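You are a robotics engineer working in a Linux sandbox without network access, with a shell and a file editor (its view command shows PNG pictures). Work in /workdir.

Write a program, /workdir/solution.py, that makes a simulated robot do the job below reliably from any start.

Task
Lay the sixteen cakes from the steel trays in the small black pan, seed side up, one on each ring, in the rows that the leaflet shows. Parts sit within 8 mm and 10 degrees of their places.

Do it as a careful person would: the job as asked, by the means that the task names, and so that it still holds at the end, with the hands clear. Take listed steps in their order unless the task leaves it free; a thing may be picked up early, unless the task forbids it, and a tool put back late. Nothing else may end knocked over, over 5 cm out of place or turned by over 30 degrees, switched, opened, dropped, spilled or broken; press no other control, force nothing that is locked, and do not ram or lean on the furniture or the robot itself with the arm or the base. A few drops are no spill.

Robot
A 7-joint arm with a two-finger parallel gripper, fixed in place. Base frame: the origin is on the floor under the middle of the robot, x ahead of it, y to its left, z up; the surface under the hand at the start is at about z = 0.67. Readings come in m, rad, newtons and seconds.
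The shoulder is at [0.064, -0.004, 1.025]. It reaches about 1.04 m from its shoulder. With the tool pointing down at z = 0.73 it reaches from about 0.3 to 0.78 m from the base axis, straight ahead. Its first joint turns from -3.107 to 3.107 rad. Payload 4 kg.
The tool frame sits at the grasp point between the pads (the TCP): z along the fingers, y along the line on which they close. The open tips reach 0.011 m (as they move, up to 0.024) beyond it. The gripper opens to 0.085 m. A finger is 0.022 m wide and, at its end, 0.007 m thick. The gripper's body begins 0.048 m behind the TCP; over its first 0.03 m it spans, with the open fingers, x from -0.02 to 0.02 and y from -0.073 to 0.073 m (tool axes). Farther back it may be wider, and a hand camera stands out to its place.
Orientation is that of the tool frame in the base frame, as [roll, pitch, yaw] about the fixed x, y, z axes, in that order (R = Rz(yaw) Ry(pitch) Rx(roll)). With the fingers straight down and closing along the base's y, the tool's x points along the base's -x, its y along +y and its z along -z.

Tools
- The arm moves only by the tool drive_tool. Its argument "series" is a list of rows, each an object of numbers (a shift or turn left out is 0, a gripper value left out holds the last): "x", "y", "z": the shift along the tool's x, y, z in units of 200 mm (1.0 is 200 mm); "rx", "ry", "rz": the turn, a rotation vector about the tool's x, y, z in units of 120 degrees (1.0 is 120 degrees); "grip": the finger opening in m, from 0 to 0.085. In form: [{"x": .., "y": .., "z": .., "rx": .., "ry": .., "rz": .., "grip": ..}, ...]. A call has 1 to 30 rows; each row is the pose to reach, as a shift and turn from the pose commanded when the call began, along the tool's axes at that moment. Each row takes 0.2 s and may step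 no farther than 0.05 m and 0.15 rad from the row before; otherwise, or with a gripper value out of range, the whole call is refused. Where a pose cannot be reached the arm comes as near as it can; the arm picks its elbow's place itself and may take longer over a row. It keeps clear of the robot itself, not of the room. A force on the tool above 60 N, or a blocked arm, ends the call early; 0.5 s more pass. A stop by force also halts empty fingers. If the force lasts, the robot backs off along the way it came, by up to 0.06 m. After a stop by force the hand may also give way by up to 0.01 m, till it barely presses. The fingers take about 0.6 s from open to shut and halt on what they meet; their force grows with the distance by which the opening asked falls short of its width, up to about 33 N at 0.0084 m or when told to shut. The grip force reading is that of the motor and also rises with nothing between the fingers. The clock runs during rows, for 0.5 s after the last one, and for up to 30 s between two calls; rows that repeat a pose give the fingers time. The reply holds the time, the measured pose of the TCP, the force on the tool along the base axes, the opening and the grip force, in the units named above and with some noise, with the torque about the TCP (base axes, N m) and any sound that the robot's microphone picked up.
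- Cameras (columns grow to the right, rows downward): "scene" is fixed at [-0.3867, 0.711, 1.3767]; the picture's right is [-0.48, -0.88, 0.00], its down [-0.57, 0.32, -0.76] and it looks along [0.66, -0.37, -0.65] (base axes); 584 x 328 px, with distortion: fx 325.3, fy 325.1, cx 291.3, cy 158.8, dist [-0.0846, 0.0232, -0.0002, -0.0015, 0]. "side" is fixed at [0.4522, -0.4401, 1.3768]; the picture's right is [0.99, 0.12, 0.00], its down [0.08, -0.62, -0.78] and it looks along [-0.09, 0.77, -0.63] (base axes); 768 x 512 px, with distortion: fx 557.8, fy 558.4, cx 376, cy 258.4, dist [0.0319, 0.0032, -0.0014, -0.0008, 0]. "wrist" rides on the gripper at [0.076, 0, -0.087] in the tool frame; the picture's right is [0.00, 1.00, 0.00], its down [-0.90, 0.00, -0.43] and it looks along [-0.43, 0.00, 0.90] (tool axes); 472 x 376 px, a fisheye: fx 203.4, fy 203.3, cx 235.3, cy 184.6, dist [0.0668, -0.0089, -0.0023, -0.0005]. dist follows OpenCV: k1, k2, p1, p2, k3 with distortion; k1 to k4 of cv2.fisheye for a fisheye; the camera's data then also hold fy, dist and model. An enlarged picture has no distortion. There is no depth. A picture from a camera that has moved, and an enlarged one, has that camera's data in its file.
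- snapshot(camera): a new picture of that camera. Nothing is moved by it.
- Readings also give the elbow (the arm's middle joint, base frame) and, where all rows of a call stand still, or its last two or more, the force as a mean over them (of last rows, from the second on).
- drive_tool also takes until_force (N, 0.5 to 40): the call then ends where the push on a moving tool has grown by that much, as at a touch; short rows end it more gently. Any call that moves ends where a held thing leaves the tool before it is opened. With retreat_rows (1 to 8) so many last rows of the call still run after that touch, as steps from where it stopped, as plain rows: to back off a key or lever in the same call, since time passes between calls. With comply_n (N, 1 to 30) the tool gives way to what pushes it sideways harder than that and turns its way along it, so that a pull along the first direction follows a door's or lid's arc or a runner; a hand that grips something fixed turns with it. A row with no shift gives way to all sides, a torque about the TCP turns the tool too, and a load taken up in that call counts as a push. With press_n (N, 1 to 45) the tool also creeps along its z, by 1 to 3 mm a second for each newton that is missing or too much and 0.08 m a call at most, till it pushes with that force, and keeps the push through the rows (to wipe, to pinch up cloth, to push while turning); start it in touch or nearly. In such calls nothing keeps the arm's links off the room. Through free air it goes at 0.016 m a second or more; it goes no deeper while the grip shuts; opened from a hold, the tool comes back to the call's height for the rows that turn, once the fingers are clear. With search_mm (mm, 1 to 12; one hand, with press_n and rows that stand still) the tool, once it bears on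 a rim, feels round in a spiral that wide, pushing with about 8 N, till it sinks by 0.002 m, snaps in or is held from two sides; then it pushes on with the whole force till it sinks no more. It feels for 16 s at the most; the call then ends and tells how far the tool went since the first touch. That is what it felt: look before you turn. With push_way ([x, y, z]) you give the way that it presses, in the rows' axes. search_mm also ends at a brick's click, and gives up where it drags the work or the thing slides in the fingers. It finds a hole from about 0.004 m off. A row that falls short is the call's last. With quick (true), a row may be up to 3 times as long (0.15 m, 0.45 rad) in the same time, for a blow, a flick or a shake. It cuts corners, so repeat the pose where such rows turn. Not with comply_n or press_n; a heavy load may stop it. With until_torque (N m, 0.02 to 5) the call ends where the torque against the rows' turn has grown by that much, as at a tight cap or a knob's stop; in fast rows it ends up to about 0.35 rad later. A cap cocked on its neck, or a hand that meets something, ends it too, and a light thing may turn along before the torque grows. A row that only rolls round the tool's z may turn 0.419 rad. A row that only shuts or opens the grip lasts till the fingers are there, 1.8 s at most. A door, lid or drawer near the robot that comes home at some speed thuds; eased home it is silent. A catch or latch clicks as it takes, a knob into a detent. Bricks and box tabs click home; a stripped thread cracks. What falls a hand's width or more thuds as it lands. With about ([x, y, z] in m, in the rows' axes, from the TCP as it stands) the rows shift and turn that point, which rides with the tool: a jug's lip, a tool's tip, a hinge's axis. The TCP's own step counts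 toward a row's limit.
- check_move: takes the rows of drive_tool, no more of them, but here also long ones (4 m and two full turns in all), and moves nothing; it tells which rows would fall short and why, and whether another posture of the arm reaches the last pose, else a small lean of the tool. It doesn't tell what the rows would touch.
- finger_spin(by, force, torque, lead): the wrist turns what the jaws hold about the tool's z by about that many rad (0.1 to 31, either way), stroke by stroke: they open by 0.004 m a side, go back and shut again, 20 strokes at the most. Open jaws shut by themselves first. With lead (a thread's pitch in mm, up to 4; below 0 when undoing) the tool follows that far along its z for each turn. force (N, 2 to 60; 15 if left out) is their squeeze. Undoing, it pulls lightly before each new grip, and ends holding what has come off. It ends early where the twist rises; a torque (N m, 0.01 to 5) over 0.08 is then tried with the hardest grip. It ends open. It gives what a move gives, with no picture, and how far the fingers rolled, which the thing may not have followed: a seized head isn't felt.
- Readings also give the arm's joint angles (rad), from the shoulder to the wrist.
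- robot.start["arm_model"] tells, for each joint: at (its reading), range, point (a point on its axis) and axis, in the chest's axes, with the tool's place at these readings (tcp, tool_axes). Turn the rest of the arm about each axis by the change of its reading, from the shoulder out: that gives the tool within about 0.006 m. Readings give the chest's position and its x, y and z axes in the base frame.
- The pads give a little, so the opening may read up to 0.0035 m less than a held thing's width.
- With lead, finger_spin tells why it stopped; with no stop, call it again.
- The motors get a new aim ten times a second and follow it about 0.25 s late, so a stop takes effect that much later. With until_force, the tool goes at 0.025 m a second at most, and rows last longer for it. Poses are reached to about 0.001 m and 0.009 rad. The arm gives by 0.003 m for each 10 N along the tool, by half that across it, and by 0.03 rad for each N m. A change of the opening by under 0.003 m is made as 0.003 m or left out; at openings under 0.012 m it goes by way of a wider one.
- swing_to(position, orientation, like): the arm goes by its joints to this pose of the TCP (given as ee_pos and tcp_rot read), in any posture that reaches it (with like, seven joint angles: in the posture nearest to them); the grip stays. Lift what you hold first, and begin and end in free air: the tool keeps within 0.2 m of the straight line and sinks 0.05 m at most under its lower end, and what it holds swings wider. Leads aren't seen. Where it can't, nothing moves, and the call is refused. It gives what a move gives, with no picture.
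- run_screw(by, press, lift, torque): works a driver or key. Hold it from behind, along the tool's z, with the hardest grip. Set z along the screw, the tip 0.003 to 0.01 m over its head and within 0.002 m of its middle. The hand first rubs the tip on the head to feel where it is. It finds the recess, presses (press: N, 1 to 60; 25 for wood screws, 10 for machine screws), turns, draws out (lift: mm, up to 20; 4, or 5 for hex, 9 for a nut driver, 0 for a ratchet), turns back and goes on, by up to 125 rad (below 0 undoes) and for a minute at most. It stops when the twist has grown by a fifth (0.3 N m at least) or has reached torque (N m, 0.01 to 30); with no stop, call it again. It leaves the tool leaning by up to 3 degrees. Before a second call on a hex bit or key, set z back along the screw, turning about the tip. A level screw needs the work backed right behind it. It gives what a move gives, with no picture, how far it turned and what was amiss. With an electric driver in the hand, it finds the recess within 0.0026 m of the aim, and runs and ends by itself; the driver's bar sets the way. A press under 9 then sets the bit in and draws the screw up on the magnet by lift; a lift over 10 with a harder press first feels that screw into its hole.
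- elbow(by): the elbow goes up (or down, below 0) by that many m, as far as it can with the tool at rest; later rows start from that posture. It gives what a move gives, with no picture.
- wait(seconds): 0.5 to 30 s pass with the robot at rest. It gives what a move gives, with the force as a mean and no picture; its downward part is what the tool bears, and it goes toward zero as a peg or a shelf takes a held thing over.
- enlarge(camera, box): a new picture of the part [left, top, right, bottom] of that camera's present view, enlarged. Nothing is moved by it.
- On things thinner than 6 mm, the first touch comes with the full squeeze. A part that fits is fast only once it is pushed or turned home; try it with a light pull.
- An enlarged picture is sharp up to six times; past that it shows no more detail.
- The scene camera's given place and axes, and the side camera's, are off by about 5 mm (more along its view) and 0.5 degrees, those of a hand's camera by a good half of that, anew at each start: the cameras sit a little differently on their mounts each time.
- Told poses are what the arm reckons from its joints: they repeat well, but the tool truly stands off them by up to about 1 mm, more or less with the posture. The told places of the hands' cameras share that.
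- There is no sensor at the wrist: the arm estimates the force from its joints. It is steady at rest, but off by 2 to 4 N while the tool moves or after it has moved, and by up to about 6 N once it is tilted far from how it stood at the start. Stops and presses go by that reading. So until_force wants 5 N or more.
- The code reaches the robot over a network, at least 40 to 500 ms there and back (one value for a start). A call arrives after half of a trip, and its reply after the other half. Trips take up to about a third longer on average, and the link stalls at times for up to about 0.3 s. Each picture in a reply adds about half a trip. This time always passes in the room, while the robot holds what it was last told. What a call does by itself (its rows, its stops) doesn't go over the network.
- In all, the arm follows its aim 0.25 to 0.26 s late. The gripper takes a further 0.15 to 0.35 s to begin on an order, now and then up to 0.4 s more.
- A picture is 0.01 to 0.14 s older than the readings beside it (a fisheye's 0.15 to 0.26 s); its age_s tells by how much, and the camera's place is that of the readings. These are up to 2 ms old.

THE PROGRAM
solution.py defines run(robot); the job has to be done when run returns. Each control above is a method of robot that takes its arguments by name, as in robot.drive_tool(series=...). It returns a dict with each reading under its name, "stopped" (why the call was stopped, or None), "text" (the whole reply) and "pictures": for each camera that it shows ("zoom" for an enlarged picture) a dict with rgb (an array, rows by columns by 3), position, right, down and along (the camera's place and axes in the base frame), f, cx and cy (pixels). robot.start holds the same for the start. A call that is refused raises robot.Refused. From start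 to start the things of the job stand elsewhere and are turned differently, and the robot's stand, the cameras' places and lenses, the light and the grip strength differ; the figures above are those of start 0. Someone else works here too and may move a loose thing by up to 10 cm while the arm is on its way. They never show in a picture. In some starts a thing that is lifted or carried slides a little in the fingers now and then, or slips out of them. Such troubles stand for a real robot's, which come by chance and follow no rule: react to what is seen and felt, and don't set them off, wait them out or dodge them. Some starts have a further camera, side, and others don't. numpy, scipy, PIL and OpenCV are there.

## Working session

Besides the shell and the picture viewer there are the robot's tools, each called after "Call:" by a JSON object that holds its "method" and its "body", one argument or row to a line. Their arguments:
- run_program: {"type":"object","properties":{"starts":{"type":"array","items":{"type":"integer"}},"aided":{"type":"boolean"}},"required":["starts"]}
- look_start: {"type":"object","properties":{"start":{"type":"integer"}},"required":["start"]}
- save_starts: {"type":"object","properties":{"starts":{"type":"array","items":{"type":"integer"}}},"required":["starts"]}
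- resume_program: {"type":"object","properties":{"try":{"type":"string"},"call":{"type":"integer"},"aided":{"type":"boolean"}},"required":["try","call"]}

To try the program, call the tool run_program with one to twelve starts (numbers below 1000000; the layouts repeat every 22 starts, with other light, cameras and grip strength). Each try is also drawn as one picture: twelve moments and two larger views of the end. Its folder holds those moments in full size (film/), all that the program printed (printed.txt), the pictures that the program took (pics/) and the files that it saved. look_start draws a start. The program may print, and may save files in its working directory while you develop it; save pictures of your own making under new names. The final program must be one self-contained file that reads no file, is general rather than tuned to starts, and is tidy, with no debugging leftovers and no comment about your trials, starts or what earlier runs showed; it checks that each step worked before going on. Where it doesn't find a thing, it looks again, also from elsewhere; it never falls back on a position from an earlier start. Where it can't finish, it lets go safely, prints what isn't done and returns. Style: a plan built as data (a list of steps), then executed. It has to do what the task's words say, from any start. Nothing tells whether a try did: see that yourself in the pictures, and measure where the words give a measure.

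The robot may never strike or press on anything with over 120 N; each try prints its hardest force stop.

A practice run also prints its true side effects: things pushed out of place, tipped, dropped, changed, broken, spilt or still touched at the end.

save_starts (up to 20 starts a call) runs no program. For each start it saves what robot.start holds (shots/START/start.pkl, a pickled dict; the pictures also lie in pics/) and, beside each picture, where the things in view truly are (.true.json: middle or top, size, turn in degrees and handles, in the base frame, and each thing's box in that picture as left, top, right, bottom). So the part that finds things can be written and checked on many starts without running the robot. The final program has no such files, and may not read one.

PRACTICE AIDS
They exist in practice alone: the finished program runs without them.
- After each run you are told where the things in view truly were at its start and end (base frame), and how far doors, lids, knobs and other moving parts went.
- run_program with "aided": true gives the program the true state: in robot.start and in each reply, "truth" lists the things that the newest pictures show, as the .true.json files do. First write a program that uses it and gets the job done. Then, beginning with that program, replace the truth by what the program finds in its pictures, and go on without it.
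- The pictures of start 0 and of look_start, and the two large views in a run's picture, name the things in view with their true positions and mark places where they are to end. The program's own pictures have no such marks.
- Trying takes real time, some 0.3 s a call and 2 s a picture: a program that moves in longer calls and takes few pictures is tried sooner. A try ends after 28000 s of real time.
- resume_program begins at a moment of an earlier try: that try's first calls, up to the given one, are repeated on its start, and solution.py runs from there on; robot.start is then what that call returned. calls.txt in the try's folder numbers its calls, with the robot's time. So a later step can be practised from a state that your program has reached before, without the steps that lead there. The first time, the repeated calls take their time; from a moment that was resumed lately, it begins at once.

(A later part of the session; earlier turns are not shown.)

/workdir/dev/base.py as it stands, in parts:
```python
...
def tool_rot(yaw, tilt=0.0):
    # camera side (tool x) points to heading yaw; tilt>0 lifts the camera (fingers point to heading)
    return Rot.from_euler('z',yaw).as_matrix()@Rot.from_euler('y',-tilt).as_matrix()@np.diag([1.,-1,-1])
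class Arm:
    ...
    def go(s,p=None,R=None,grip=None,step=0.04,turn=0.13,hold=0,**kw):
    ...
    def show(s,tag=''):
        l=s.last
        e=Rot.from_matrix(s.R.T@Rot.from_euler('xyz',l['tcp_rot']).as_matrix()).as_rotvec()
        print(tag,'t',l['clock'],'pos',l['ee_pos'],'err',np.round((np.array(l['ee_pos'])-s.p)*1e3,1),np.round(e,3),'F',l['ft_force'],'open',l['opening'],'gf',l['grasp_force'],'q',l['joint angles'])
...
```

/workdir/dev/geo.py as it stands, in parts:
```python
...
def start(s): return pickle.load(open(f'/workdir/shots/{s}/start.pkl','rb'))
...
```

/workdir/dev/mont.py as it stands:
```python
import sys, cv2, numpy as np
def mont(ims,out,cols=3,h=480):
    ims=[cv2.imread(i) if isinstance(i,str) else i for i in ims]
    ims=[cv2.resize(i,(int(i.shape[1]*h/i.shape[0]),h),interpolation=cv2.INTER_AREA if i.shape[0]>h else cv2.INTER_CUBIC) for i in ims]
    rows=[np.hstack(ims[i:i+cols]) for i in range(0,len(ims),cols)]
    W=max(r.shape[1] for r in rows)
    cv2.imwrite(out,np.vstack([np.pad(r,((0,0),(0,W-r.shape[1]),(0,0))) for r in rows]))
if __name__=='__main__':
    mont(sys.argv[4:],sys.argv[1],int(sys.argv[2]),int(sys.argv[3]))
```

```bash
cd /workdir; sed 's/pos .* F \[/F [/' runs/006_start0/printed.txt | head -21; python3 dev/mont.py v/a.png 4 330 $(ls runs/006_start0/pics/*zoom.png | head -4) $(ls runs/006_start0/pics/*wrist.png | sed -n '2,9p')
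```

```text
hi t 5.6 F [0.9, -0.3, -0.8] open 0.0663 gf 0.1 q [0.499, 0.721, 0.62, 1.609, -0.476, 0.97, 0.799]
above t 9.6 F [-2.0, -1.8, -1.1] open 0.0663 gf 0.0 q [-0.951, 1.412, -1.133, 2.33, -0.442, -0.773, 1.707]
before [0.555, 0.06, 0.683] 180 [0.673, 0.692]
down t 12.2 F [-2.5, -2.6, -1.0] open 0.0663 gf 0.2 q [-0.955, 1.599, -1.033, 2.271, -0.276, -0.81, 1.744]
grip t 14.2 F [-3.0, -2.4, 1.1] open 0.0469 gf 3.3 q [-0.956, 1.599, -1.033, 2.272, -0.276, -0.81, 1.742]
off [-5.22943448e-03 -1.64556486e-17  1.70073918e-02]
lift t 15.9 F [-0.2, -0.7, -3.1] open 0.0469 gf 3.3 q [-0.946, 1.356, -1.14, 2.335, -0.464, -0.747, 1.677]
lifted [0.556, 0.06, 0.762] 180 [0.753, 0.772]
mid t 20.2 F [0.9, -0.1, -0.2] open 0.0469 gf 3.3 q [0.225, 1.319, -1.529, 1.876, -1.796, -1.461, 0.272]
turned t 22.1 F [0.8, -0.8, -0.3] open 0.0469 gf 3.1 q [-0.246, 1.824, -1.662, 1.834, -1.885, -1.213, 0.855]
turned [0.3, 0.355, 0.739] 90 [0.712, 0.766]
stood t 25.1 F [1.6, 2.2, -0.1] open 0.0469 gf 3.3 q [-0.26, 1.89, -1.606, 1.819, -1.824, -1.189, 0.901]
released [0.302, 0.356, 0.7] 90 [0.671, 0.729]
swung t 38.0 F [-2.6, -1.2, 0.2] open 0.0683 gf 0.1 q [1.079, 1.41, -0.738, 1.405, -1.883, -1.763, 0.079]
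swung [0.302, 0.356, 0.7] 90 [0.671, 0.729]
grip2 t 41.8 F [-1.1, -2.0, 1.7] open 0.0469 gf 2.8 q [1.091, 1.412, -0.74, 1.382, -1.887, -1.773, 0.091]
flat t 46.5 F [0.7, -0.2, -1.8] open 0.0469 gf 3.7 q [-0.162, 1.45, -1.346, 1.876, -2.098, -0.878, 0.89]
flat [0.301, 0.356, 0.741] 0 [0.731, 0.751]
laid t 50.8 F [1.6, -0.3, 0.1] open 0.0469 gf 2.7 q [-0.049, 1.585, -1.318, 1.614, -2.072, -0.935, 1.021]
end [0.35, 0.405, 0.683] 0 [0.673, 0.692]
hi t 59.3 F [0.1, -0.9, -1.3] open 0.0663 gf 0.0 q [1.192, 1.288, -1.342, 0.876, -1.929, -1.585, 1.939]
```

View /workdir/v/a.png

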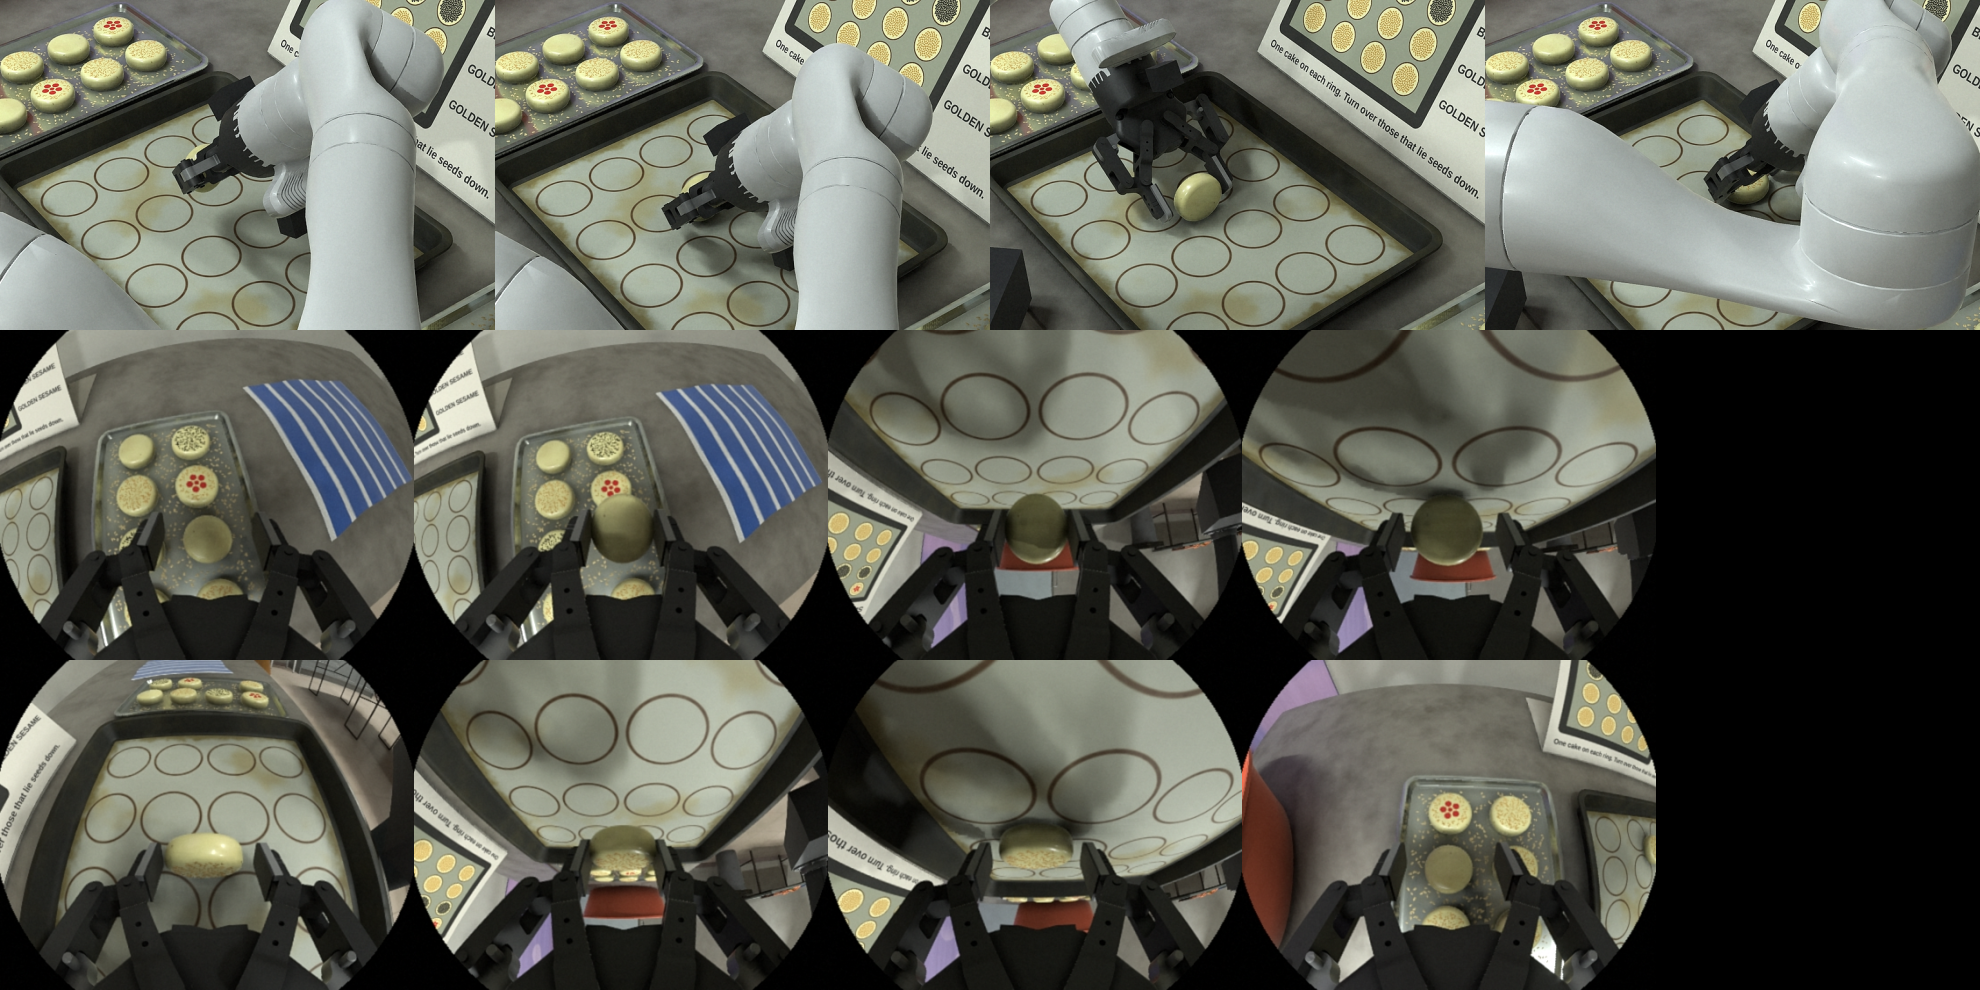

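```bash
cd /workdir; cat > dev/e4.py <<'E'
def ik(p,R):
    W=p-0.3095*R[:,2]-np.array([0.06,0,1.0248]); L1,L2=0.4208,0.3143
    q1=np.arctan2(W[1],W[0]); r=np.hypot(W[0],W[1]); d=np.linalg.norm(W)
    q4=np.arccos(np.clip((d*d-L1*L1-L2*L2)/(2*L1*L2),-1,1)); q2=np.arctan2(r,W[2])-np.arctan2(L2*np.sin(q4),L1+L2*np.cos(q4))
    M=Rot.from_euler('ZY',[q1,q2+q4]).as_matrix().T@R@np.diag([-1,-1,1.])
    a,b,c=Rot.from_matrix(M).as_euler('ZYZ')
    return [q1,q2,0,q4,-a,b,-c]
def run(robot):
    a=Arm(robot); rad=np.radians; up=np.array([0,0,1.]); shots=[]
    T=robot.start['truth']; C=np.array([t['centre'] for t in T]); m=C.mean(0); u=np.linalg.svd(C-m)[2][1]; u*=np.sign(u@m*[1][0]); u[2]=0; u*=np.sign(u@m)
    v=np.cross(up,u); H=np.arctan2(u[1],u[0])
    def shot(tag,box=None):
        r=robot.enlarge(camera='wrist',box=box) if box else robot.snapshot(camera='wrist')
        p=dict(list(r['pictures'].values())[0])
        shots.append(dict(tag=tag,pic=p,truth=r.get('truth'),read={k:x for k,x in a.last.items() if k not in('pictures','truth')}))
    def view(c,h,t,d):
        R=tool_rot(h,rad(t)); cam=np.array([c[0],c[1],0.673])-d*R@np.array([-0.43,0,0.9])
        a.go(cam-R@np.array([0.076,0,-0.087]),R,hold=1); print(np.round(ik(a.p,a.R),2),a.last['joint angles'])
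    a.go([*a.p[:2],1.05])
    az=np.arctan2(a.p[1],a.p[0]-0.06); p=np.array([0.06+0.42*np.cos(az),0.42*np.sin(az),1.08]); R=tool_rot(az,rad(20))
    a.last=robot.swing_to(position=p.tolist(),orientation=Rot.from_matrix(R).as_euler('xyz').tolist(),like=[float(x) for x in ik(p,R)]); a.p,a.R=p,R; a.show('swing')
    shot('high')
    pan=m-0.03*u
    view(pan-0.04*u,H,20,0.33); shot('pan')
    view(pan,H+rad(75),10,0.25); shot('cal')
    view(pan,H-rad(75),10,0.25); shot('cal')
    view(pan,H-rad(75),40,0.2); shot('cal')
    view(pan,H,0,0.2); shot('cal')
    a.go(pan-0.05*u+0.22*up,tool_rot(H,rad(55)),hold=1); a.show('leaf'); shot('leaflet'); shot('leafletz',[90,10,380,230])
    for sgn in (1,-1):
        sel=[i for i in range(16) if (C[i]-m)@v*sgn>0]; c=C[sel].mean(0); ax=np.linalg.svd(C[sel]-c)[2][0]; ax*=np.sign(ax@u); h=np.arctan2(ax[1],ax[0])
        a.go(grip=0.085)
        view(c-0.04*ax,h,20,0.3); shot('tray'); shot('trayz',[120,40,350,260])
        sel.sort(key=lambda i:C[i]@ax)
        for k,i in enumerate([sel[0],sel[4],sel[7]]):
            r=np.hypot(C[i][0]-0.06,C[i][1]); t=np.arcsin(max(0,r-0.70)/0.32); R=tool_rot(h,t); p=C[i]-0.015*R[:,2]+up*0.011*np.sin(t)
            a.go(p+0.07*up,R,grip=0.066); a.go(p+0.03*up,R,hold=1); shot('low')
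            if k==1:
                a.go(p,step=0.015); a.go(grip=0.045,hold=2); a.show('grip'); a.go(p+0.05*up,step=0.02,hold=1); shot('held')
                a.go(p,step=0.015); a.go(grip=0.066,hold=2)
            a.go(p+0.08*up)
        a.show('pre-elbow'); a.last=robot.elbow(by=0.3); a.show('elbow'); print(a.last['text'][:150])
    pickle.dump(shots,open('shots.pkl','wb'))
    print(' '*2500)
E
cat dev/base.py dev/e4.py > solution.py
```

```text
(no output)
```

Call:
{"method": "run_program", "body": {
  "starts": [0,11,19,3,43,49,58,76],
  "aided": true
}}

```text
start 0: the program ran to its end; ended at 88 s after 62 calls; force stops 0; side effects: none; picture: runs/007_start0/film.png
truly, at the start (base frame, m): red stamped cake middle [0.083, 0.544, 0.683], turned 2.0 degrees; red stamped cake middle [0.451, 0.074, 0.683], turned -162.0 degrees; red stamped cake middle [0.604, 0.104, 0.683], turned -82.0 degrees; red stamped cake middle [0.121, 0.698, 0.683], turned -9.0 degrees; black sesame cake middle [0.505, 0.117, 0.683], turned 153.0 degrees; black sesame cake middle [0.037, 0.496, 0.683], turned -34.0 degrees; black sesame cake middle [0.657, 0.146, 0.683], turned -139.0 degrees; black sesame cake middle [0.074, 0.648, 0.683], turned 157.0 degrees; golden sesame cake middle [-0.02, 0.55, 0.683], turned -134.0 degrees; golden sesame cake middle [0.555, 0.06, 0.683], turned -150.0 degrees; golden sesame cake middle [0.176, 0.645, 0.683], turned 14.0 degrees; golden sesame cake middle [0.608, 0.206, 0.683], turned 8.0 degrees; golden sesame cake middle [0.501, 0.014, 0.683], turned -54.0 degrees; golden sesame cake middle [0.027, 0.601, 0.683], turned 99.0 degrees; golden sesame cake middle [0.556, 0.162, 0.683], turned -149.0 degrees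; golden sesame cake middle [0.13, 0.596, 0.683], turned 45.0 degrees
truly, at the end (base frame, m): red stamped cake middle [0.082, 0.543, 0.683], turned 2.0 degrees; red stamped cake middle [0.451, 0.074, 0.683], turned -162.0 degrees; red stamped cake middle [0.603, 0.105, 0.683], turned -83.0 degrees; red stamped cake middle [0.121, 0.697, 0.683], turned -9.0 degrees; black sesame cake middle [0.505, 0.117, 0.683], turned 153.0 degrees; black sesame cake middle [0.036, 0.496, 0.683], turned -34.0 degrees; black sesame cake middle [0.657, 0.146, 0.683], turned -139.0 degrees; black sesame cake middle [0.073, 0.648, 0.683], turned 157.0 degrees; golden sesame cake middle [-0.021, 0.55, 0.683], turned -134.0 degrees; golden sesame cake middle [0.555, 0.06, 0.683], turned -150.0 degrees; golden sesame cake middle [0.175, 0.644, 0.683], turned 14.0 degrees; golden sesame cake middle [0.608, 0.206, 0.683], turned 8.0 degrees; golden sesame cake middle [0.501, 0.014, 0.683], turned -54.0 degrees; golden sesame cake middle [0.026, 0.6, 0.683], turned 98.0 degrees; golden sesame cake middle [0.556, 0.162, 0.683], turned -149.0 degrees; golden sesame cake middle [0.13, 0.595, 0.683], turned 46.0 degrees

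start 11: the program ran to its end; ended at 96 s after 62 calls; force stops 0; side effects: none; picture: runs/007_start11/film.png
truly, at the start (base frame, m): red stamped cake middle [0.212, 0.451, 0.683], turned 3.0 degrees; red stamped cake middle [0.657, 0.048, 0.683], turned -165.0 degrees; red stamped cake middle [0.811, 0.068, 0.683], turned -86.0 degrees; red stamped cake middle [0.249, 0.605, 0.683], turned -9.0 degrees; black sesame cake middle [0.713, 0.087, 0.683], turned 149.0 degrees; black sesame cake middle [0.166, 0.403, 0.683], turned -34.0 degrees; black sesame cake middle [0.866, 0.106, 0.683], turned -143.0 degrees; black sesame cake middle [0.202, 0.555, 0.683], turned 158.0 degrees; golden sesame cake middle [0.109, 0.456, 0.683], turned -134.0 degrees; golden sesame cake middle [0.759, 0.028, 0.683], turned -154.0 degrees; golden sesame cake middle [0.304, 0.552, 0.683], turned 14.0 degrees; golden sesame cake middle [0.821, 0.169, 0.683], turned 5.0 degrees; golden sesame cake middle [0.702, -0.015, 0.683], turned -58.0 degrees; golden sesame cake middle [0.156, 0.507, 0.683], turned 99.0 degrees; golden sesame cake middle [0.767, 0.129, 0.683], turned -153.0 degrees; golden sesame cake middle [0.259, 0.504, 0.683], turned 46.0 degrees
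truly, at the end (base frame, m): red stamped cake middle [0.212, 0.451, 0.683], turned 3.0 degrees; red stamped cake middle [0.657, 0.048, 0.683], turned -165.0 degrees; red stamped cake middle [0.811, 0.068, 0.683], turned -86.0 degrees; red stamped cake middle [0.249, 0.605, 0.683], turned -9.0 degrees; black sesame cake middle [0.713, 0.087, 0.683], turned 149.0 degrees; black sesame cake middle [0.166, 0.403, 0.683], turned -34.0 degrees; black sesame cake middle [0.866, 0.106, 0.683], turned -143.0 degrees; black sesame cake middle [0.202, 0.555, 0.683], turned 158.0 degrees; golden sesame cake middle [0.109, 0.456, 0.683], turned -134.0 degrees; golden sesame cake middle [0.759, 0.028, 0.683], turned -154.0 degrees; golden sesame cake middle [0.304, 0.552, 0.683], turned 14.0 degrees; golden sesame cake middle [0.821, 0.169, 0.683], turned 5.0 degrees; golden sesame cake middle [0.702, -0.015, 0.683], turned -58.0 degrees; golden sesame cake middle [0.156, 0.507, 0.683], turned 99.0 degrees; golden sesame cake middle [0.767, 0.129, 0.683], turned -153.0 degrees; golden sesame cake middle [0.259, 0.504, 0.683], turned 46.0 degrees

start 19: the program ran to its end; ended at 89 s after 62 calls; force stops 0; side effects: none; picture: runs/007_start19/film.png
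truly, at the start (base frame, m): red stamped cake middle [0.64, -0.038, 0.683], turned -89.0 degrees; red stamped cake middle [0.263, -0.506, 0.683], turned 109.0 degrees; red stamped cake middle [0.294, -0.659, 0.683], turned -172.0 degrees; red stamped cake middle [0.793, -0.079, 0.683], turned -100.0 degrees; black sesame cake middle [0.306, -0.56, 0.683], turned 64.0 degrees; black sesame cake middle [0.593, 0.008, 0.683], turned -125.0 degrees; black sesame cake middle [0.337, -0.711, 0.683], turned 131.0 degrees; black sesame cake middle [0.745, -0.031, 0.683], turned 66.0 degrees; golden sesame cake middle [0.648, 0.064, 0.683], turned 135.0 degrees; golden sesame cake middle [0.25, -0.61, 0.683], turned 121.0 degrees; golden sesame cake middle [0.739, -0.133, 0.683], turned -77.0 degrees; golden sesame cake middle [0.396, -0.661, 0.683], turned -81.0 degrees; golden sesame cake middle [0.203, -0.556, 0.683], turned -143.0 degrees; golden sesame cake middle [0.698, 0.016, 0.683], turned 8.0 degrees; golden sesame cake middle [0.352, -0.61, 0.683], turned 122.0 degrees; golden sesame cake middle [0.691, -0.087, 0.683], turned -45.0 degrees
truly, at the end (base frame, m): red stamped cake middle [0.641, -0.038, 0.683], turned -89.0 degrees; red stamped cake middle [0.264, -0.513, 0.683], turned 109.0 degrees; red stamped cake middle [0.291, -0.663, 0.683], turned -172.0 degrees; red stamped cake middle [0.794, -0.08, 0.683], turned -100.0 degrees; black sesame cake middle [0.307, -0.567, 0.683], turned 63.0 degrees; black sesame cake middle [0.594, 0.008, 0.683], turned -125.0 degrees; black sesame cake middle [0.337, -0.718, 0.683], turned 131.0 degrees; black sesame cake middle [0.745, -0.03, 0.683], turned 67.0 degrees; golden sesame cake middle [0.649, 0.064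, 0.683], turned 135.0 degrees; golden sesame cake middle [0.251, -0.617, 0.683], turned 120.0 degrees; golden sesame cake middle [0.74, -0.133, 0.683], turned -77.0 degrees; golden sesame cake middle [0.397, -0.669, 0.683], turned -81.0 degrees; golden sesame cake middle [0.204, -0.563, 0.683], turned -144.0 degrees; golden sesame cake middle [0.699, 0.016, 0.683], turned 8.0 degrees; golden sesame cake middle [0.352, -0.617, 0.683], turned 121.0 degrees; golden sesame cake middle [0.692, -0.087, 0.683], turned -45.0 degrees

start 3: the program ran to its end; ended at 100 s after 62 calls; force stops 0; side effects: none; picture: runs/007_start3/film.png
truly, at the start (base frame, m): red stamped cake middle [0.118, 0.641, 0.683], turned 1.0 degrees; red stamped cake middle [0.543, 0.163, 0.683], turned -144.0 degrees; red stamped cake middle [0.68, 0.238, 0.683], turned -65.0 degrees; red stamped cake middle [0.159, 0.795, 0.683], turned -10.0 degrees; black sesame cake middle [0.581, 0.22, 0.683], turned 171.0 degrees; black sesame cake middle [0.071, 0.594, 0.683], turned -35.0 degrees; black sesame cake middle [0.717, 0.294, 0.683], turned -122.0 degrees; black sesame cake middle [0.111, 0.746, 0.683], turned 156.0 degrees; golden sesame cake middle [0.015, 0.649, 0.683], turned -135.0 degrees; golden sesame cake middle [0.646, 0.181, 0.683], turned -132.0 degrees; golden sesame cake middle [0.213, 0.74, 0.683], turned 13.0 degrees; golden sesame cake middle [0.652, 0.336, 0.683], turned 26.0 degrees; golden sesame cake middle [0.608, 0.121, 0.683], turned -36.0 degrees; golden sesame cake middle [0.063, 0.699, 0.683], turned 98.0 degrees; golden sesame cake middle [0.616, 0.278, 0.683], turned -132.0 degrees; golden sesame cake middle [0.166, 0.693, 0.683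], turned 45.0 degrees
truly, at the end (base frame, m): red stamped cake middle [0.118, 0.641, 0.683], turned 1.0 degrees; red stamped cake middle [0.543, 0.163, 0.683], turned -144.0 degrees; red stamped cake middle [0.68, 0.238, 0.683], turned -65.0 degrees; red stamped cake middle [0.159, 0.795, 0.683], turned -10.0 degrees; black sesame cake middle [0.581, 0.22, 0.683], turned 171.0 degrees; black sesame cake middle [0.071, 0.594, 0.683], turned -35.0 degrees; black sesame cake middle [0.717, 0.294, 0.683], turned -122.0 degrees; black sesame cake middle [0.111, 0.746, 0.683], turned 156.0 degrees; golden sesame cake middle [0.015, 0.649, 0.683], turned -135.0 degrees; golden sesame cake middle [0.646, 0.181, 0.683], turned -132.0 degrees; golden sesame cake middle [0.213, 0.74, 0.683], turned 13.0 degrees; golden sesame cake middle [0.652, 0.336, 0.683], turned 26.0 degrees; golden sesame cake middle [0.608, 0.121, 0.683], turned -36.0 degrees; golden sesame cake middle [0.063, 0.699, 0.683], turned 98.0 degrees; golden sesame cake middle [0.616, 0.278, 0.683], turned -132.0 degrees; golden sesame cake middle [0.166, 0.693, 0.683], turned 45.0 degrees

start 43: the program ran to its end; ended at 93 s after 62 calls; force stops 0; side effects: none; picture: runs/007_start43/film.png
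truly, at the start (base frame, m): red stamped cake middle [0.235, 0.548, 0.683], turned 1.0 degrees; red stamped cake middle [0.609, 0.051, 0.683], turned -162.0 degrees; red stamped cake middle [0.762, 0.079, 0.683], turned -83.0 degrees; red stamped cake middle [0.278, 0.701, 0.683], turned -10.0 degrees; black sesame cake middle [0.663, 0.093, 0.683], turned 153.0 degrees; black sesame cake middle [0.188, 0.502, 0.683], turned -36.0 degrees; black sesame cake middle [0.815, 0.121, 0.683], turned -140.0 degrees; black sesame cake middle [0.229, 0.653, 0.683], turned 156.0 degrees; golden sesame cake middle [0.133, 0.557, 0.683], turned -136.0 degrees; golden sesame cake middle [0.713, 0.036, 0.683], turned -150.0 degrees; golden sesame cake middle [0.331, 0.647, 0.683], turned 12.0 degrees; golden sesame cake middle [0.766, 0.181, 0.683], turned 8.0 degrees; golden sesame cake middle [0.658, -0.01, 0.683], turned -54.0 degrees; golden sesame cake middle [0.181, 0.607, 0.683], turned 97.0 degrees; golden sesame cake middle [0.714, 0.138, 0.683], turned -149.0 degrees; golden sesame cake middle [0.284, 0.599, 0.683], turned 44.0 degrees
truly, at the end (base frame, m): red stamped cake middle [0.235, 0.549, 0.683], turned 1.0 degrees; red stamped cake middle [0.609, 0.051, 0.683], turned -162.0 degrees; red stamped cake middle [0.763, 0.08, 0.683], turned -84.0 degrees; red stamped cake middle [0.278, 0.702, 0.683], turned -11.0 degrees; black sesame cake middle [0.663, 0.093, 0.683], turned 153.0 degrees; black sesame cake middle [0.188, 0.502, 0.683], turned -36.0 degrees; black sesame cake middle [0.815, 0.121, 0.683], turned -140.0 degrees; black sesame cake middle [0.231, 0.66, 0.683], turned 157.0 degrees; golden sesame cake middle [0.133, 0.558, 0.683], turned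 -136.0 degrees; golden sesame cake middle [0.713, 0.036, 0.683], turned -150.0 degrees; golden sesame cake middle [0.331, 0.647, 0.683], turned 12.0 degrees; golden sesame cake middle [0.766, 0.181, 0.683], turned 8.0 degrees; golden sesame cake middle [0.658, -0.01, 0.683], turned -54.0 degrees; golden sesame cake middle [0.181, 0.607, 0.683], turned 97.0 degrees; golden sesame cake middle [0.714, 0.138, 0.683], turned -149.0 degrees; golden sesame cake middle [0.284, 0.599, 0.683], turned 44.0 degrees

start 49: the program ran to its end; ended at 82 s after 62 calls; force stops 0; side effects: none; picture: runs/007_start49/film.png
truly, at the start (base frame, m): red stamped cake middle [0.227, 0.475, 0.683], turned -3.0 degrees; red stamped cake middle [0.675, 0.037, 0.683], turned -149.0 degrees; red stamped cake middle [0.817, 0.099, 0.683], turned -69.0 degrees; red stamped cake middle [0.279, 0.625, 0.683], turned -14.0 degrees; black sesame cake middle [0.718, 0.09, 0.683], turned 166.0 degrees; black sesame cake middle [0.177, 0.432, 0.683], turned -39.0 degrees; black sesame cake middle [0.859, 0.152, 0.683], turned -127.0 degrees; black sesame cake middle [0.228, 0.58, 0.683], turned 152.0 degrees; golden sesame cake middle [0.125, 0.49, 0.683], turned -139.0 degrees; golden sesame cake middle [0.779, 0.046, 0.683], turned -137.0 degrees; golden sesame cake middle [0.329, 0.567, 0.683], turned 9.0 degrees; golden sesame cake middle [0.798, 0.2, 0.683], turned 21.0 degrees; golden sesame cake middle [0.737, -0.011, 0.683], turned -41.0 degrees; golden sesame cake middle [0.176, 0.537, 0.683], turned 94.0 degrees; golden sesame cake middle [0.758, 0.145, 0.683], turned -136.0 degrees; golden sesame cake middle [0.279, 0.523, 0.683], turned 41.0 degrees
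truly, at the end (base frame, m): red stamped cake middle [0.227, 0.475, 0.683], turned -3.0 degrees; red stamped cake middle [0.675, 0.037, 0.683], turned -149.0 degrees; red stamped cake middle [0.817, 0.099, 0.683], turned -69.0 degrees; red stamped cake middle [0.279, 0.625, 0.683], turned -14.0 degrees; black sesame cake middle [0.718, 0.09, 0.683], turned 166.0 degrees; black sesame cake middle [0.177, 0.432, 0.683], turned -39.0 degrees; black sesame cake middle [0.859, 0.152, 0.683], turned -127.0 degrees; black sesame cake middle [0.228, 0.581, 0.683], turned 151.0 degrees; golden sesame cake middle [0.125, 0.49, 0.683], turned -139.0 degrees; golden sesame cake middle [0.779, 0.046, 0.683], turned -137.0 degrees; golden sesame cake middle [0.329, 0.567, 0.683], turned 9.0 degrees; golden sesame cake middle [0.798, 0.2, 0.683], turned 21.0 degrees; golden sesame cake middle [0.737, -0.011, 0.683], turned -41.0 degrees; golden sesame cake middle [0.177, 0.537, 0.683], turned 94.0 degrees; golden sesame cake middle [0.758, 0.145, 0.683], turned -136.0 degrees; golden sesame cake middle [0.279, 0.523, 0.683], turned 41.0 degrees

start 58: the program ran to its end; ended at 90 s after 62 calls; force stops 1, the hardest at 62 N; side effects: none; picture: runs/007_start58/film.png
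truly, at the start (base frame, m): red stamped cake middle [0.131, 0.594, 0.683], turned -1.0 degrees; red stamped cake middle [0.525, 0.072, 0.683], turned -145.0 degrees; red stamped cake middle [0.663, 0.144, 0.683], turned -66.0 degrees; red stamped cake middle [0.177, 0.745, 0.683], turned -12.0 degrees; black sesame cake middle [0.564, 0.128, 0.683], turned 170.0 degrees; black sesame cake middle [0.083, 0.548, 0.683], turned -37.0 degrees; black sesame cake middle [0.701, 0.199, 0.683], turned -123.0 degrees; black sesame cake middle [0.128, 0.698, 0.683], turned 154.0 degrees; golden sesame cake middle [0.029, 0.605, 0.683], turned -137.0 degrees; golden sesame cake middle [0.628, 0.088, 0.683], turned -133.0 degrees; golden sesame cake middle [0.229, 0.69, 0.683], turned 11.0 degrees; golden sesame cake middle [0.637, 0.243, 0.683], turned 25.0 degrees; golden sesame cake middle [0.59, 0.028, 0.683], turned -37.0 degrees; golden sesame cake middle [0.078, 0.653, 0.683], turned 96.0 degrees; golden sesame cake middle [0.6, 0.186, 0.683], turned -132.0 degrees; golden sesame cake middle [0.181, 0.643, 0.683], turned 43.0 degrees
truly, at the end (base frame, m): red stamped cake middle [0.132, 0.593, 0.683], turned -1.0 degrees; red stamped cake middle [0.525, 0.072, 0.683], turned -145.0 degrees; red stamped cake middle [0.663, 0.144, 0.683], turned -66.0 degrees; red stamped cake middle [0.178, 0.745, 0.683], turned -12.0 degrees; black sesame cake middle [0.564, 0.128, 0.683], turned 170.0 degrees; black sesame cake middle [0.083, 0.548, 0.683], turned -37.0 degrees; black sesame cake middle [0.701, 0.199, 0.683], turned -123.0 degrees; black sesame cake middle [0.128, 0.698, 0.683], turned 154.0 degrees; golden sesame cake middle [0.029, 0.605, 0.683], turned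 -137.0 degrees; golden sesame cake middle [0.628, 0.088, 0.683], turned -133.0 degrees; golden sesame cake middle [0.23, 0.69, 0.683], turned 11.0 degrees; golden sesame cake middle [0.637, 0.243, 0.683], turned 25.0 degrees; golden sesame cake middle [0.59, 0.028, 0.683], turned -37.0 degrees; golden sesame cake middle [0.079, 0.653, 0.683], turned 96.0 degrees; golden sesame cake middle [0.6, 0.186, 0.683], turned -132.0 degrees; golden sesame cake middle [0.191, 0.654, 0.683], turned 40.0 degrees

start 76: the program ran to its end; ended at 86 s after 62 calls; force stops 0; side effects: none; picture: runs/007_start76/film.png
truly, at the start (base frame, m): red stamped cake middle [0.147, 0.527, 0.683], turned 3.0 degrees; red stamped cake middle [0.626, 0.122, 0.683], turned -150.0 degrees; red stamped cake middle [0.769, 0.181, 0.683], turned -71.0 degrees; red stamped cake middle [0.184, 0.681, 0.683], turned -8.0 degrees; black sesame cake middle [0.67, 0.174, 0.683], turned 164.0 degrees; black sesame cake middle [0.102, 0.479, 0.683], turned -34.0 degrees; black sesame cake middle [0.812, 0.233, 0.683], turned -128.0 degrees; black sesame cake middle [0.137, 0.631, 0.683], turned 158.0 degrees; golden sesame cake middle [0.044, 0.532, 0.683], turned -134.0 degrees; golden sesame cake middle [0.73, 0.129, 0.683], turned -138.0 degrees; golden sesame cake middle [0.239, 0.628, 0.683], turned 14.0 degrees; golden sesame cake middle [0.753, 0.282, 0.683], turned 20.0 degrees; golden sesame cake middle [0.686, 0.072, 0.683], turned -42.0 degrees; golden sesame cake middle [0.091, 0.583, 0.683], turned 99.0 degrees; golden sesame cake middle [0.711, 0.228, 0.683], turned -138.0 degrees; golden sesame cake middle [0.194, 0.579, 0.683], turned 46.0 degrees
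truly, at the end (base frame, m): red stamped cake middle [0.147, 0.528, 0.683], turned 3.0 degrees; red stamped cake middle [0.626, 0.122, 0.683], turned -150.0 degrees; red stamped cake middle [0.769, 0.181, 0.683], turned -71.0 degrees; red stamped cake middle [0.185, 0.682, 0.683], turned -8.0 degrees; black sesame cake middle [0.67, 0.174, 0.683], turned 164.0 degrees; black sesame cake middle [0.102, 0.48, 0.683], turned -33.0 degrees; black sesame cake middle [0.812, 0.233, 0.683], turned -128.0 degrees; black sesame cake middle [0.141, 0.637, 0.683], turned 159.0 degrees; golden sesame cake middle [0.045, 0.533, 0.683], turned -134.0 degrees; golden sesame cake middle [0.73, 0.129, 0.683], turned -138.0 degrees; golden sesame cake middle [0.24, 0.63, 0.683], turned 14.0 degrees; golden sesame cake middle [0.753, 0.282, 0.683], turned 20.0 degrees; golden sesame cake middle [0.686, 0.072, 0.683], turned -42.0 degrees; golden sesame cake middle [0.091, 0.584, 0.683], turned 99.0 degrees; golden sesame cake middle [0.711, 0.228, 0.683], turned -138.0 degrees; golden sesame cake middle [0.195, 0.581, 0.683], turned 46.0 degrees
```

```bash
cd /workdir; sed 's/ pos .*err/ err/' runs/007_start58/printed.txt | grep -v '^ *$' | cut -c1-230 | grep -v -e '^clock' -e '^ee_' -e '^tcp' -e '^ft_' -e '^moment' -e '^opening'; echo; grep -h -e STOP -e '^grip' runs/007_start{19,43,76,11}/printed.txt | sed 's/ pos .*err/ err/' | cut -c1-200; python3 - <<'E'
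import pickle,numpy as np
for s in (19,58):
    S=pickle.load(open(f'runs/007_start{s}/shots.pkl','rb'))
    for x in S:
        if x['tag'] in('low','held'):
            r=x['read']; t=min(x['truth'],key=lambda t:np.linalg.norm(np.array(t['centre'])-r['ee_pos']))
            print(s,x['tag'],r['ee_pos'],r['tcp_rot'],r['opening'],r['joint angles'][3],t['centre'],t['tilt'])
E
```

```text
swing t 9.3 err [-0.1  0.1  0.1] [-0.002 -0.     0.002] F [1.8, 0.6, -2.5] open 0.0851 gf 0.1 q [0.517, 0.021, -0.037, 1.789, 0.005, 0.983, -0.005]
[ 0.98  0.29  0.    2.17  0.23  0.35 -0.43] [0.927, 0.291, -0.063, 2.171, 0.276, 0.353, -0.478]
[ 0.81  0.65  0.    1.8  -0.27  0.66  1.46] [0.386, 0.764, -0.672, 1.784, 0.456, 0.696, 0.822]
[ 1.01  0.67  0.    1.75  0.26  0.74 -1.76] [1.265, 0.688, 0.398, 1.765, -0.112, 0.721, -1.426]
[ 1.42  0.98  0.    1.63  0.77  1.01 -2.56] [1.838, 1.094, 0.705, 1.649, 0.051, 0.801, -1.97]
[ 0.9   0.77  0.    1.73 -0.    0.64 -0.15] [0.752, 0.787, -0.232, 1.724, 0.265, 0.66, -0.377]
leaf t 28.4 err [ 10.3   9.4 -32.7] [-0.007 -0.232  0.002] F [1.9, 1.6, -3.6] open 0.0851 gf 0.2 q [1.471, 0.449, 0.531, 2.532, 0.023, -0.487, -0.34]
[ 1.65  0.74  0.    1.45  0.39  0.76 -1.15] [1.122, 1.103, -1.016, 1.227, -2.11, -1.251, 1.759]
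STOP stopped in row 3: the force on the tool passed its limit at 62 N (the readings are from after the stop); the commanded pose is now the measured one
grip t 46.8 err [1.8 2.4 6.4] [ 0.007 -0.005 -0.002] F [-1.9, -3.1, 14.0] open 0.0427 gf 2.6 q [1.112, 1.478, -1.059, 0.693, -2.192, -1.447, 2.206]
STOP stopped in row 3: the held thing left the tool; the commanded pose is now the measured one
pre-elbow t 59.0 err [-0.1  0.3  0.6] [-0.001 -0.002 -0.005] F [0.0, 0.7, -2.8] open 0.0661 gf 0.0 q [1.304, 1.395, -1.005, 0.457, -2.019, -1.395, 2.21]
elbow t 61.5 err [-0.3  0.2  0.3] [-0.001 -0.002 -0.005] F [-0.4, 1.3, -1.4] open 0.0661 gf 0.1 q [1.414, 1.293, -0.236, 0.475, -2.791, -1.264, 2.361]
gr
[ 0.01  0.61  0.    1.72 -0.48  0.67  1.35] [-0.642, 1.501, -1.866, 1.696, -1.655, -1.508, 3.063]
grip t 78.1 err [-30.7  13.6 112.1] [0.    0.302 0.009] F [-0.2, 1.6, -0.6] open 0.0448 gf 0.1 q [-0.421, 1.611, -1.85, 1.51, -1.487, -1.546, 3.06]
pre-elbow t 88.1 err [-45.1  -9.8 129.7] [0.    0.303 0.008] F [0.0, 0.2, -2.0] open 0.0661 gf 0.1 q [-0.258, 1.461, -1.958, 1.503, -1.576, -1.672, 2.869]
elbow t 90.3 err [-45.1  -9.5 129.6] [0.    0.301 0.008] F [0.1, 2.1, -0.7] open 0.0661 gf 0.0 q [-0.309, 1.021, -1.328, 1.499, -2.121, -1.103, 3.053]
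gra

grip t 44.0 err [-4.3 10.2 -3.3] [-0.006 -0.07  -0.007] F [-3.4, 2.2, 24.9] open 0.0479 gf 8.1 q [0.169, 1.407, 0.881, 0.66, -0.93, 1.379, -0.415]
grip t 77.6 err [-4.2  5.2 -3.3] [-0.009 -0.068 -0.012] F [3.3, 7.6, 21.4] open 0.0476 gf 10.5 q [-1.204, 1.384, 0.073, 0.51, -0.04, 1.311, 0.389]
grip t 47.9 err [-8.7 -4.8 -2.7] [ 0.006 -0.08  -0.   ] F [-1.0, -4.7, 28.8] open 0.0473 gf 13.3 q [1.517, 1.353, 0.728, 0.738, -0.782, 1.311, -0.223]
STOP stopped in row 4: the held thing left the tool; the commanded pose is now the measured one
grip t 80.8 err [0.3 0.3 0.2] [ 0.002 -0.005  0.   ] F [-1.6, 0.4, 1.9] open 0.0461 gf 12.0 q [0.185, 1.342, 0.309, 0.611, -0.333, 1.206, 0.705]
grip t 46.8 err [-7.6 -4.5 -2.6] [-0.001 -0.063 -0.004] F [-1.0, -2.8, 25.9] open 0.0472 gf 9.2 q [1.253, 1.239, -0.489, 0.99, -2.651, -1.065, 2.269]
STOP stopped in row 4: the held thing left the tool; the commanded pose is now the measured one
grip t 74.0 err [-85.8 -13.9  99.9] [0.001 0.231 0.019] F [-0.3, 0.2, -1.7] open 0.0452 gf 0.0 q [-0.375, 1.585, -1.773, 1.356, -1.491, -1.436, 3.06]
grip t 48.1 err [ 304.9 -172.9  119.2] [ 0.035  0.603 -0.101] F [-1.4, -1.0, 1.3] open 0.0453 gf 0.0 q [-0.077, 1.124, -1.194, 1.925, 1.861, 0.724, -1.15]
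grip t 81.9 err [125.3 -64.9 245.7] [ 0.128  0.761 -0.089] F [-1.4, -0.8, 0.6] open 0.0453 gf 0.0 q [-0.251, 1.442, -1.117, 0.019, 0.281, 1.244, 1.077]
19 low [0.5849, 0.0131, 0.7182] [3.128, 0.089, -0.768] 0.0664 1.503 [0.593, 0.008, 0.683] 180
19 low [0.7357, -0.0238, 0.7044] [3.126, 0.089, -0.768] 0.0661 0.651 [0.745, -0.031, 0.683] 180
19 held [0.7376, -0.0257, 0.7241] [3.122, 0.087, -0.771] 0.0473 0.63 [0.745, -0.033, 0.712] 179
19 low [0.7826, -0.0714, 0.6997] [3.121, -0.025, -0.764] 0.0655 0.37 [0.794, -0.08, 0.683] 0
19 low [0.1945, -0.5501, 0.7185] [3.115, 0.089, -0.855] 0.0664 1.307 [0.203, -0.556, 0.683] 0
19 low [0.2853, -0.6524, 0.7052] [3.117, 0.092, -0.855] 0.0664 0.49 [0.294, -0.659, 0.683] 0
19 held [0.2869, -0.6543, 0.7271] [3.117, 0.085, -0.859] 0.0468 0.483 [0.293, -0.662, 0.715] 1
19 low [0.3858, -0.6539, 0.7005] [3.119, -0.044, -0.852] 0.0655 0.466 [0.397, -0.669, 0.683] 180
58 low [0.0647, 0.5304, 0.7044] [3.14, 0.234, 0.766] 0.0661 1.302 [0.083, 0.548, 0.683] 180
58 low [0.163, 0.6269, 0.6917] [3.14, 0.218, 0.763] 0.0651 0.679 [0.181, 0.643, 0.683] 0
58 held [0.1747, 0.6375, 0.7232] [3.133, 0.202, 0.757] 0.0451 0.602 [0.188, 0.65, 0.683] 0
58 low [0.1752, 0.743, 0.7298] [3.14, -0.168, 0.772] 0.0661 0.492 [0.178, 0.745, 0.683] 0
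58 low [0.5915, 0.0945, 0.8136] [3.14, -0.304, 1.0] 0.0661 1.688 [0.628, 0.088, 0.683] 180
58 low [0.6272, 0.1499, 0.839] [-3.14, -0.302, 0.989] 0.0661 1.513 [0.663, 0.144, 0.683] 0
58 held [0.6241, 0.1447, 0.8581] [-3.14, -0.302, 0.989] 0.0448 1.511 [0.663, 0.144, 0.683] 0
58 low [0.6, 0.2459, 0.8593] [-3.138, -0.301, 0.99] 0.0661 1.51 [0.637, 0.243, 0.683] 180
```

```bash
cd /workdir; cat > dev/d1.py <<'E'
import sys; sys.path.insert(0,'dev')
from geo import *; from mont import mont
ims=[]
for s,k in ((0,1),(11,8),(43,11),(49,10),(76,17),(3,9)):
    x=pickle.load(open(f'runs/007_start{s}/shots.pkl','rb'))[k]
    rgb=x['pic']['rgb']; f=cv2.GaussianBlur(rgb.astype(np.float32),(0,0),0.8)+6
    L=np.log(f); y=np.minimum(L[...,0],L[...,1]+0.05)-L[...,2]; y=(L[...,0]+L[...,1])/2-L[...,2]
    m=f.mean(2)>50
    print(s,x['tag'],np.median(y[m]).round(2),np.median((L[...,0]-L[...,1])[m]).round(2))
    ims+=[rgb[:,:,::-1].copy(),cv2.applyColorMap(np.clip(y*255,0,255).astype(np.uint8),cv2.COLORMAP_TURBO)]
mont(ims,'v/a.png',4,376)
E
python3 dev/d1.py
```

```text
0 pan 0.12 0.01
11 tray 0.11 0.02
43 low 0.15 0.04
49 low 0.21 0.09
76 low 0.21 0.09
3 trayz 0.08 0.01
```

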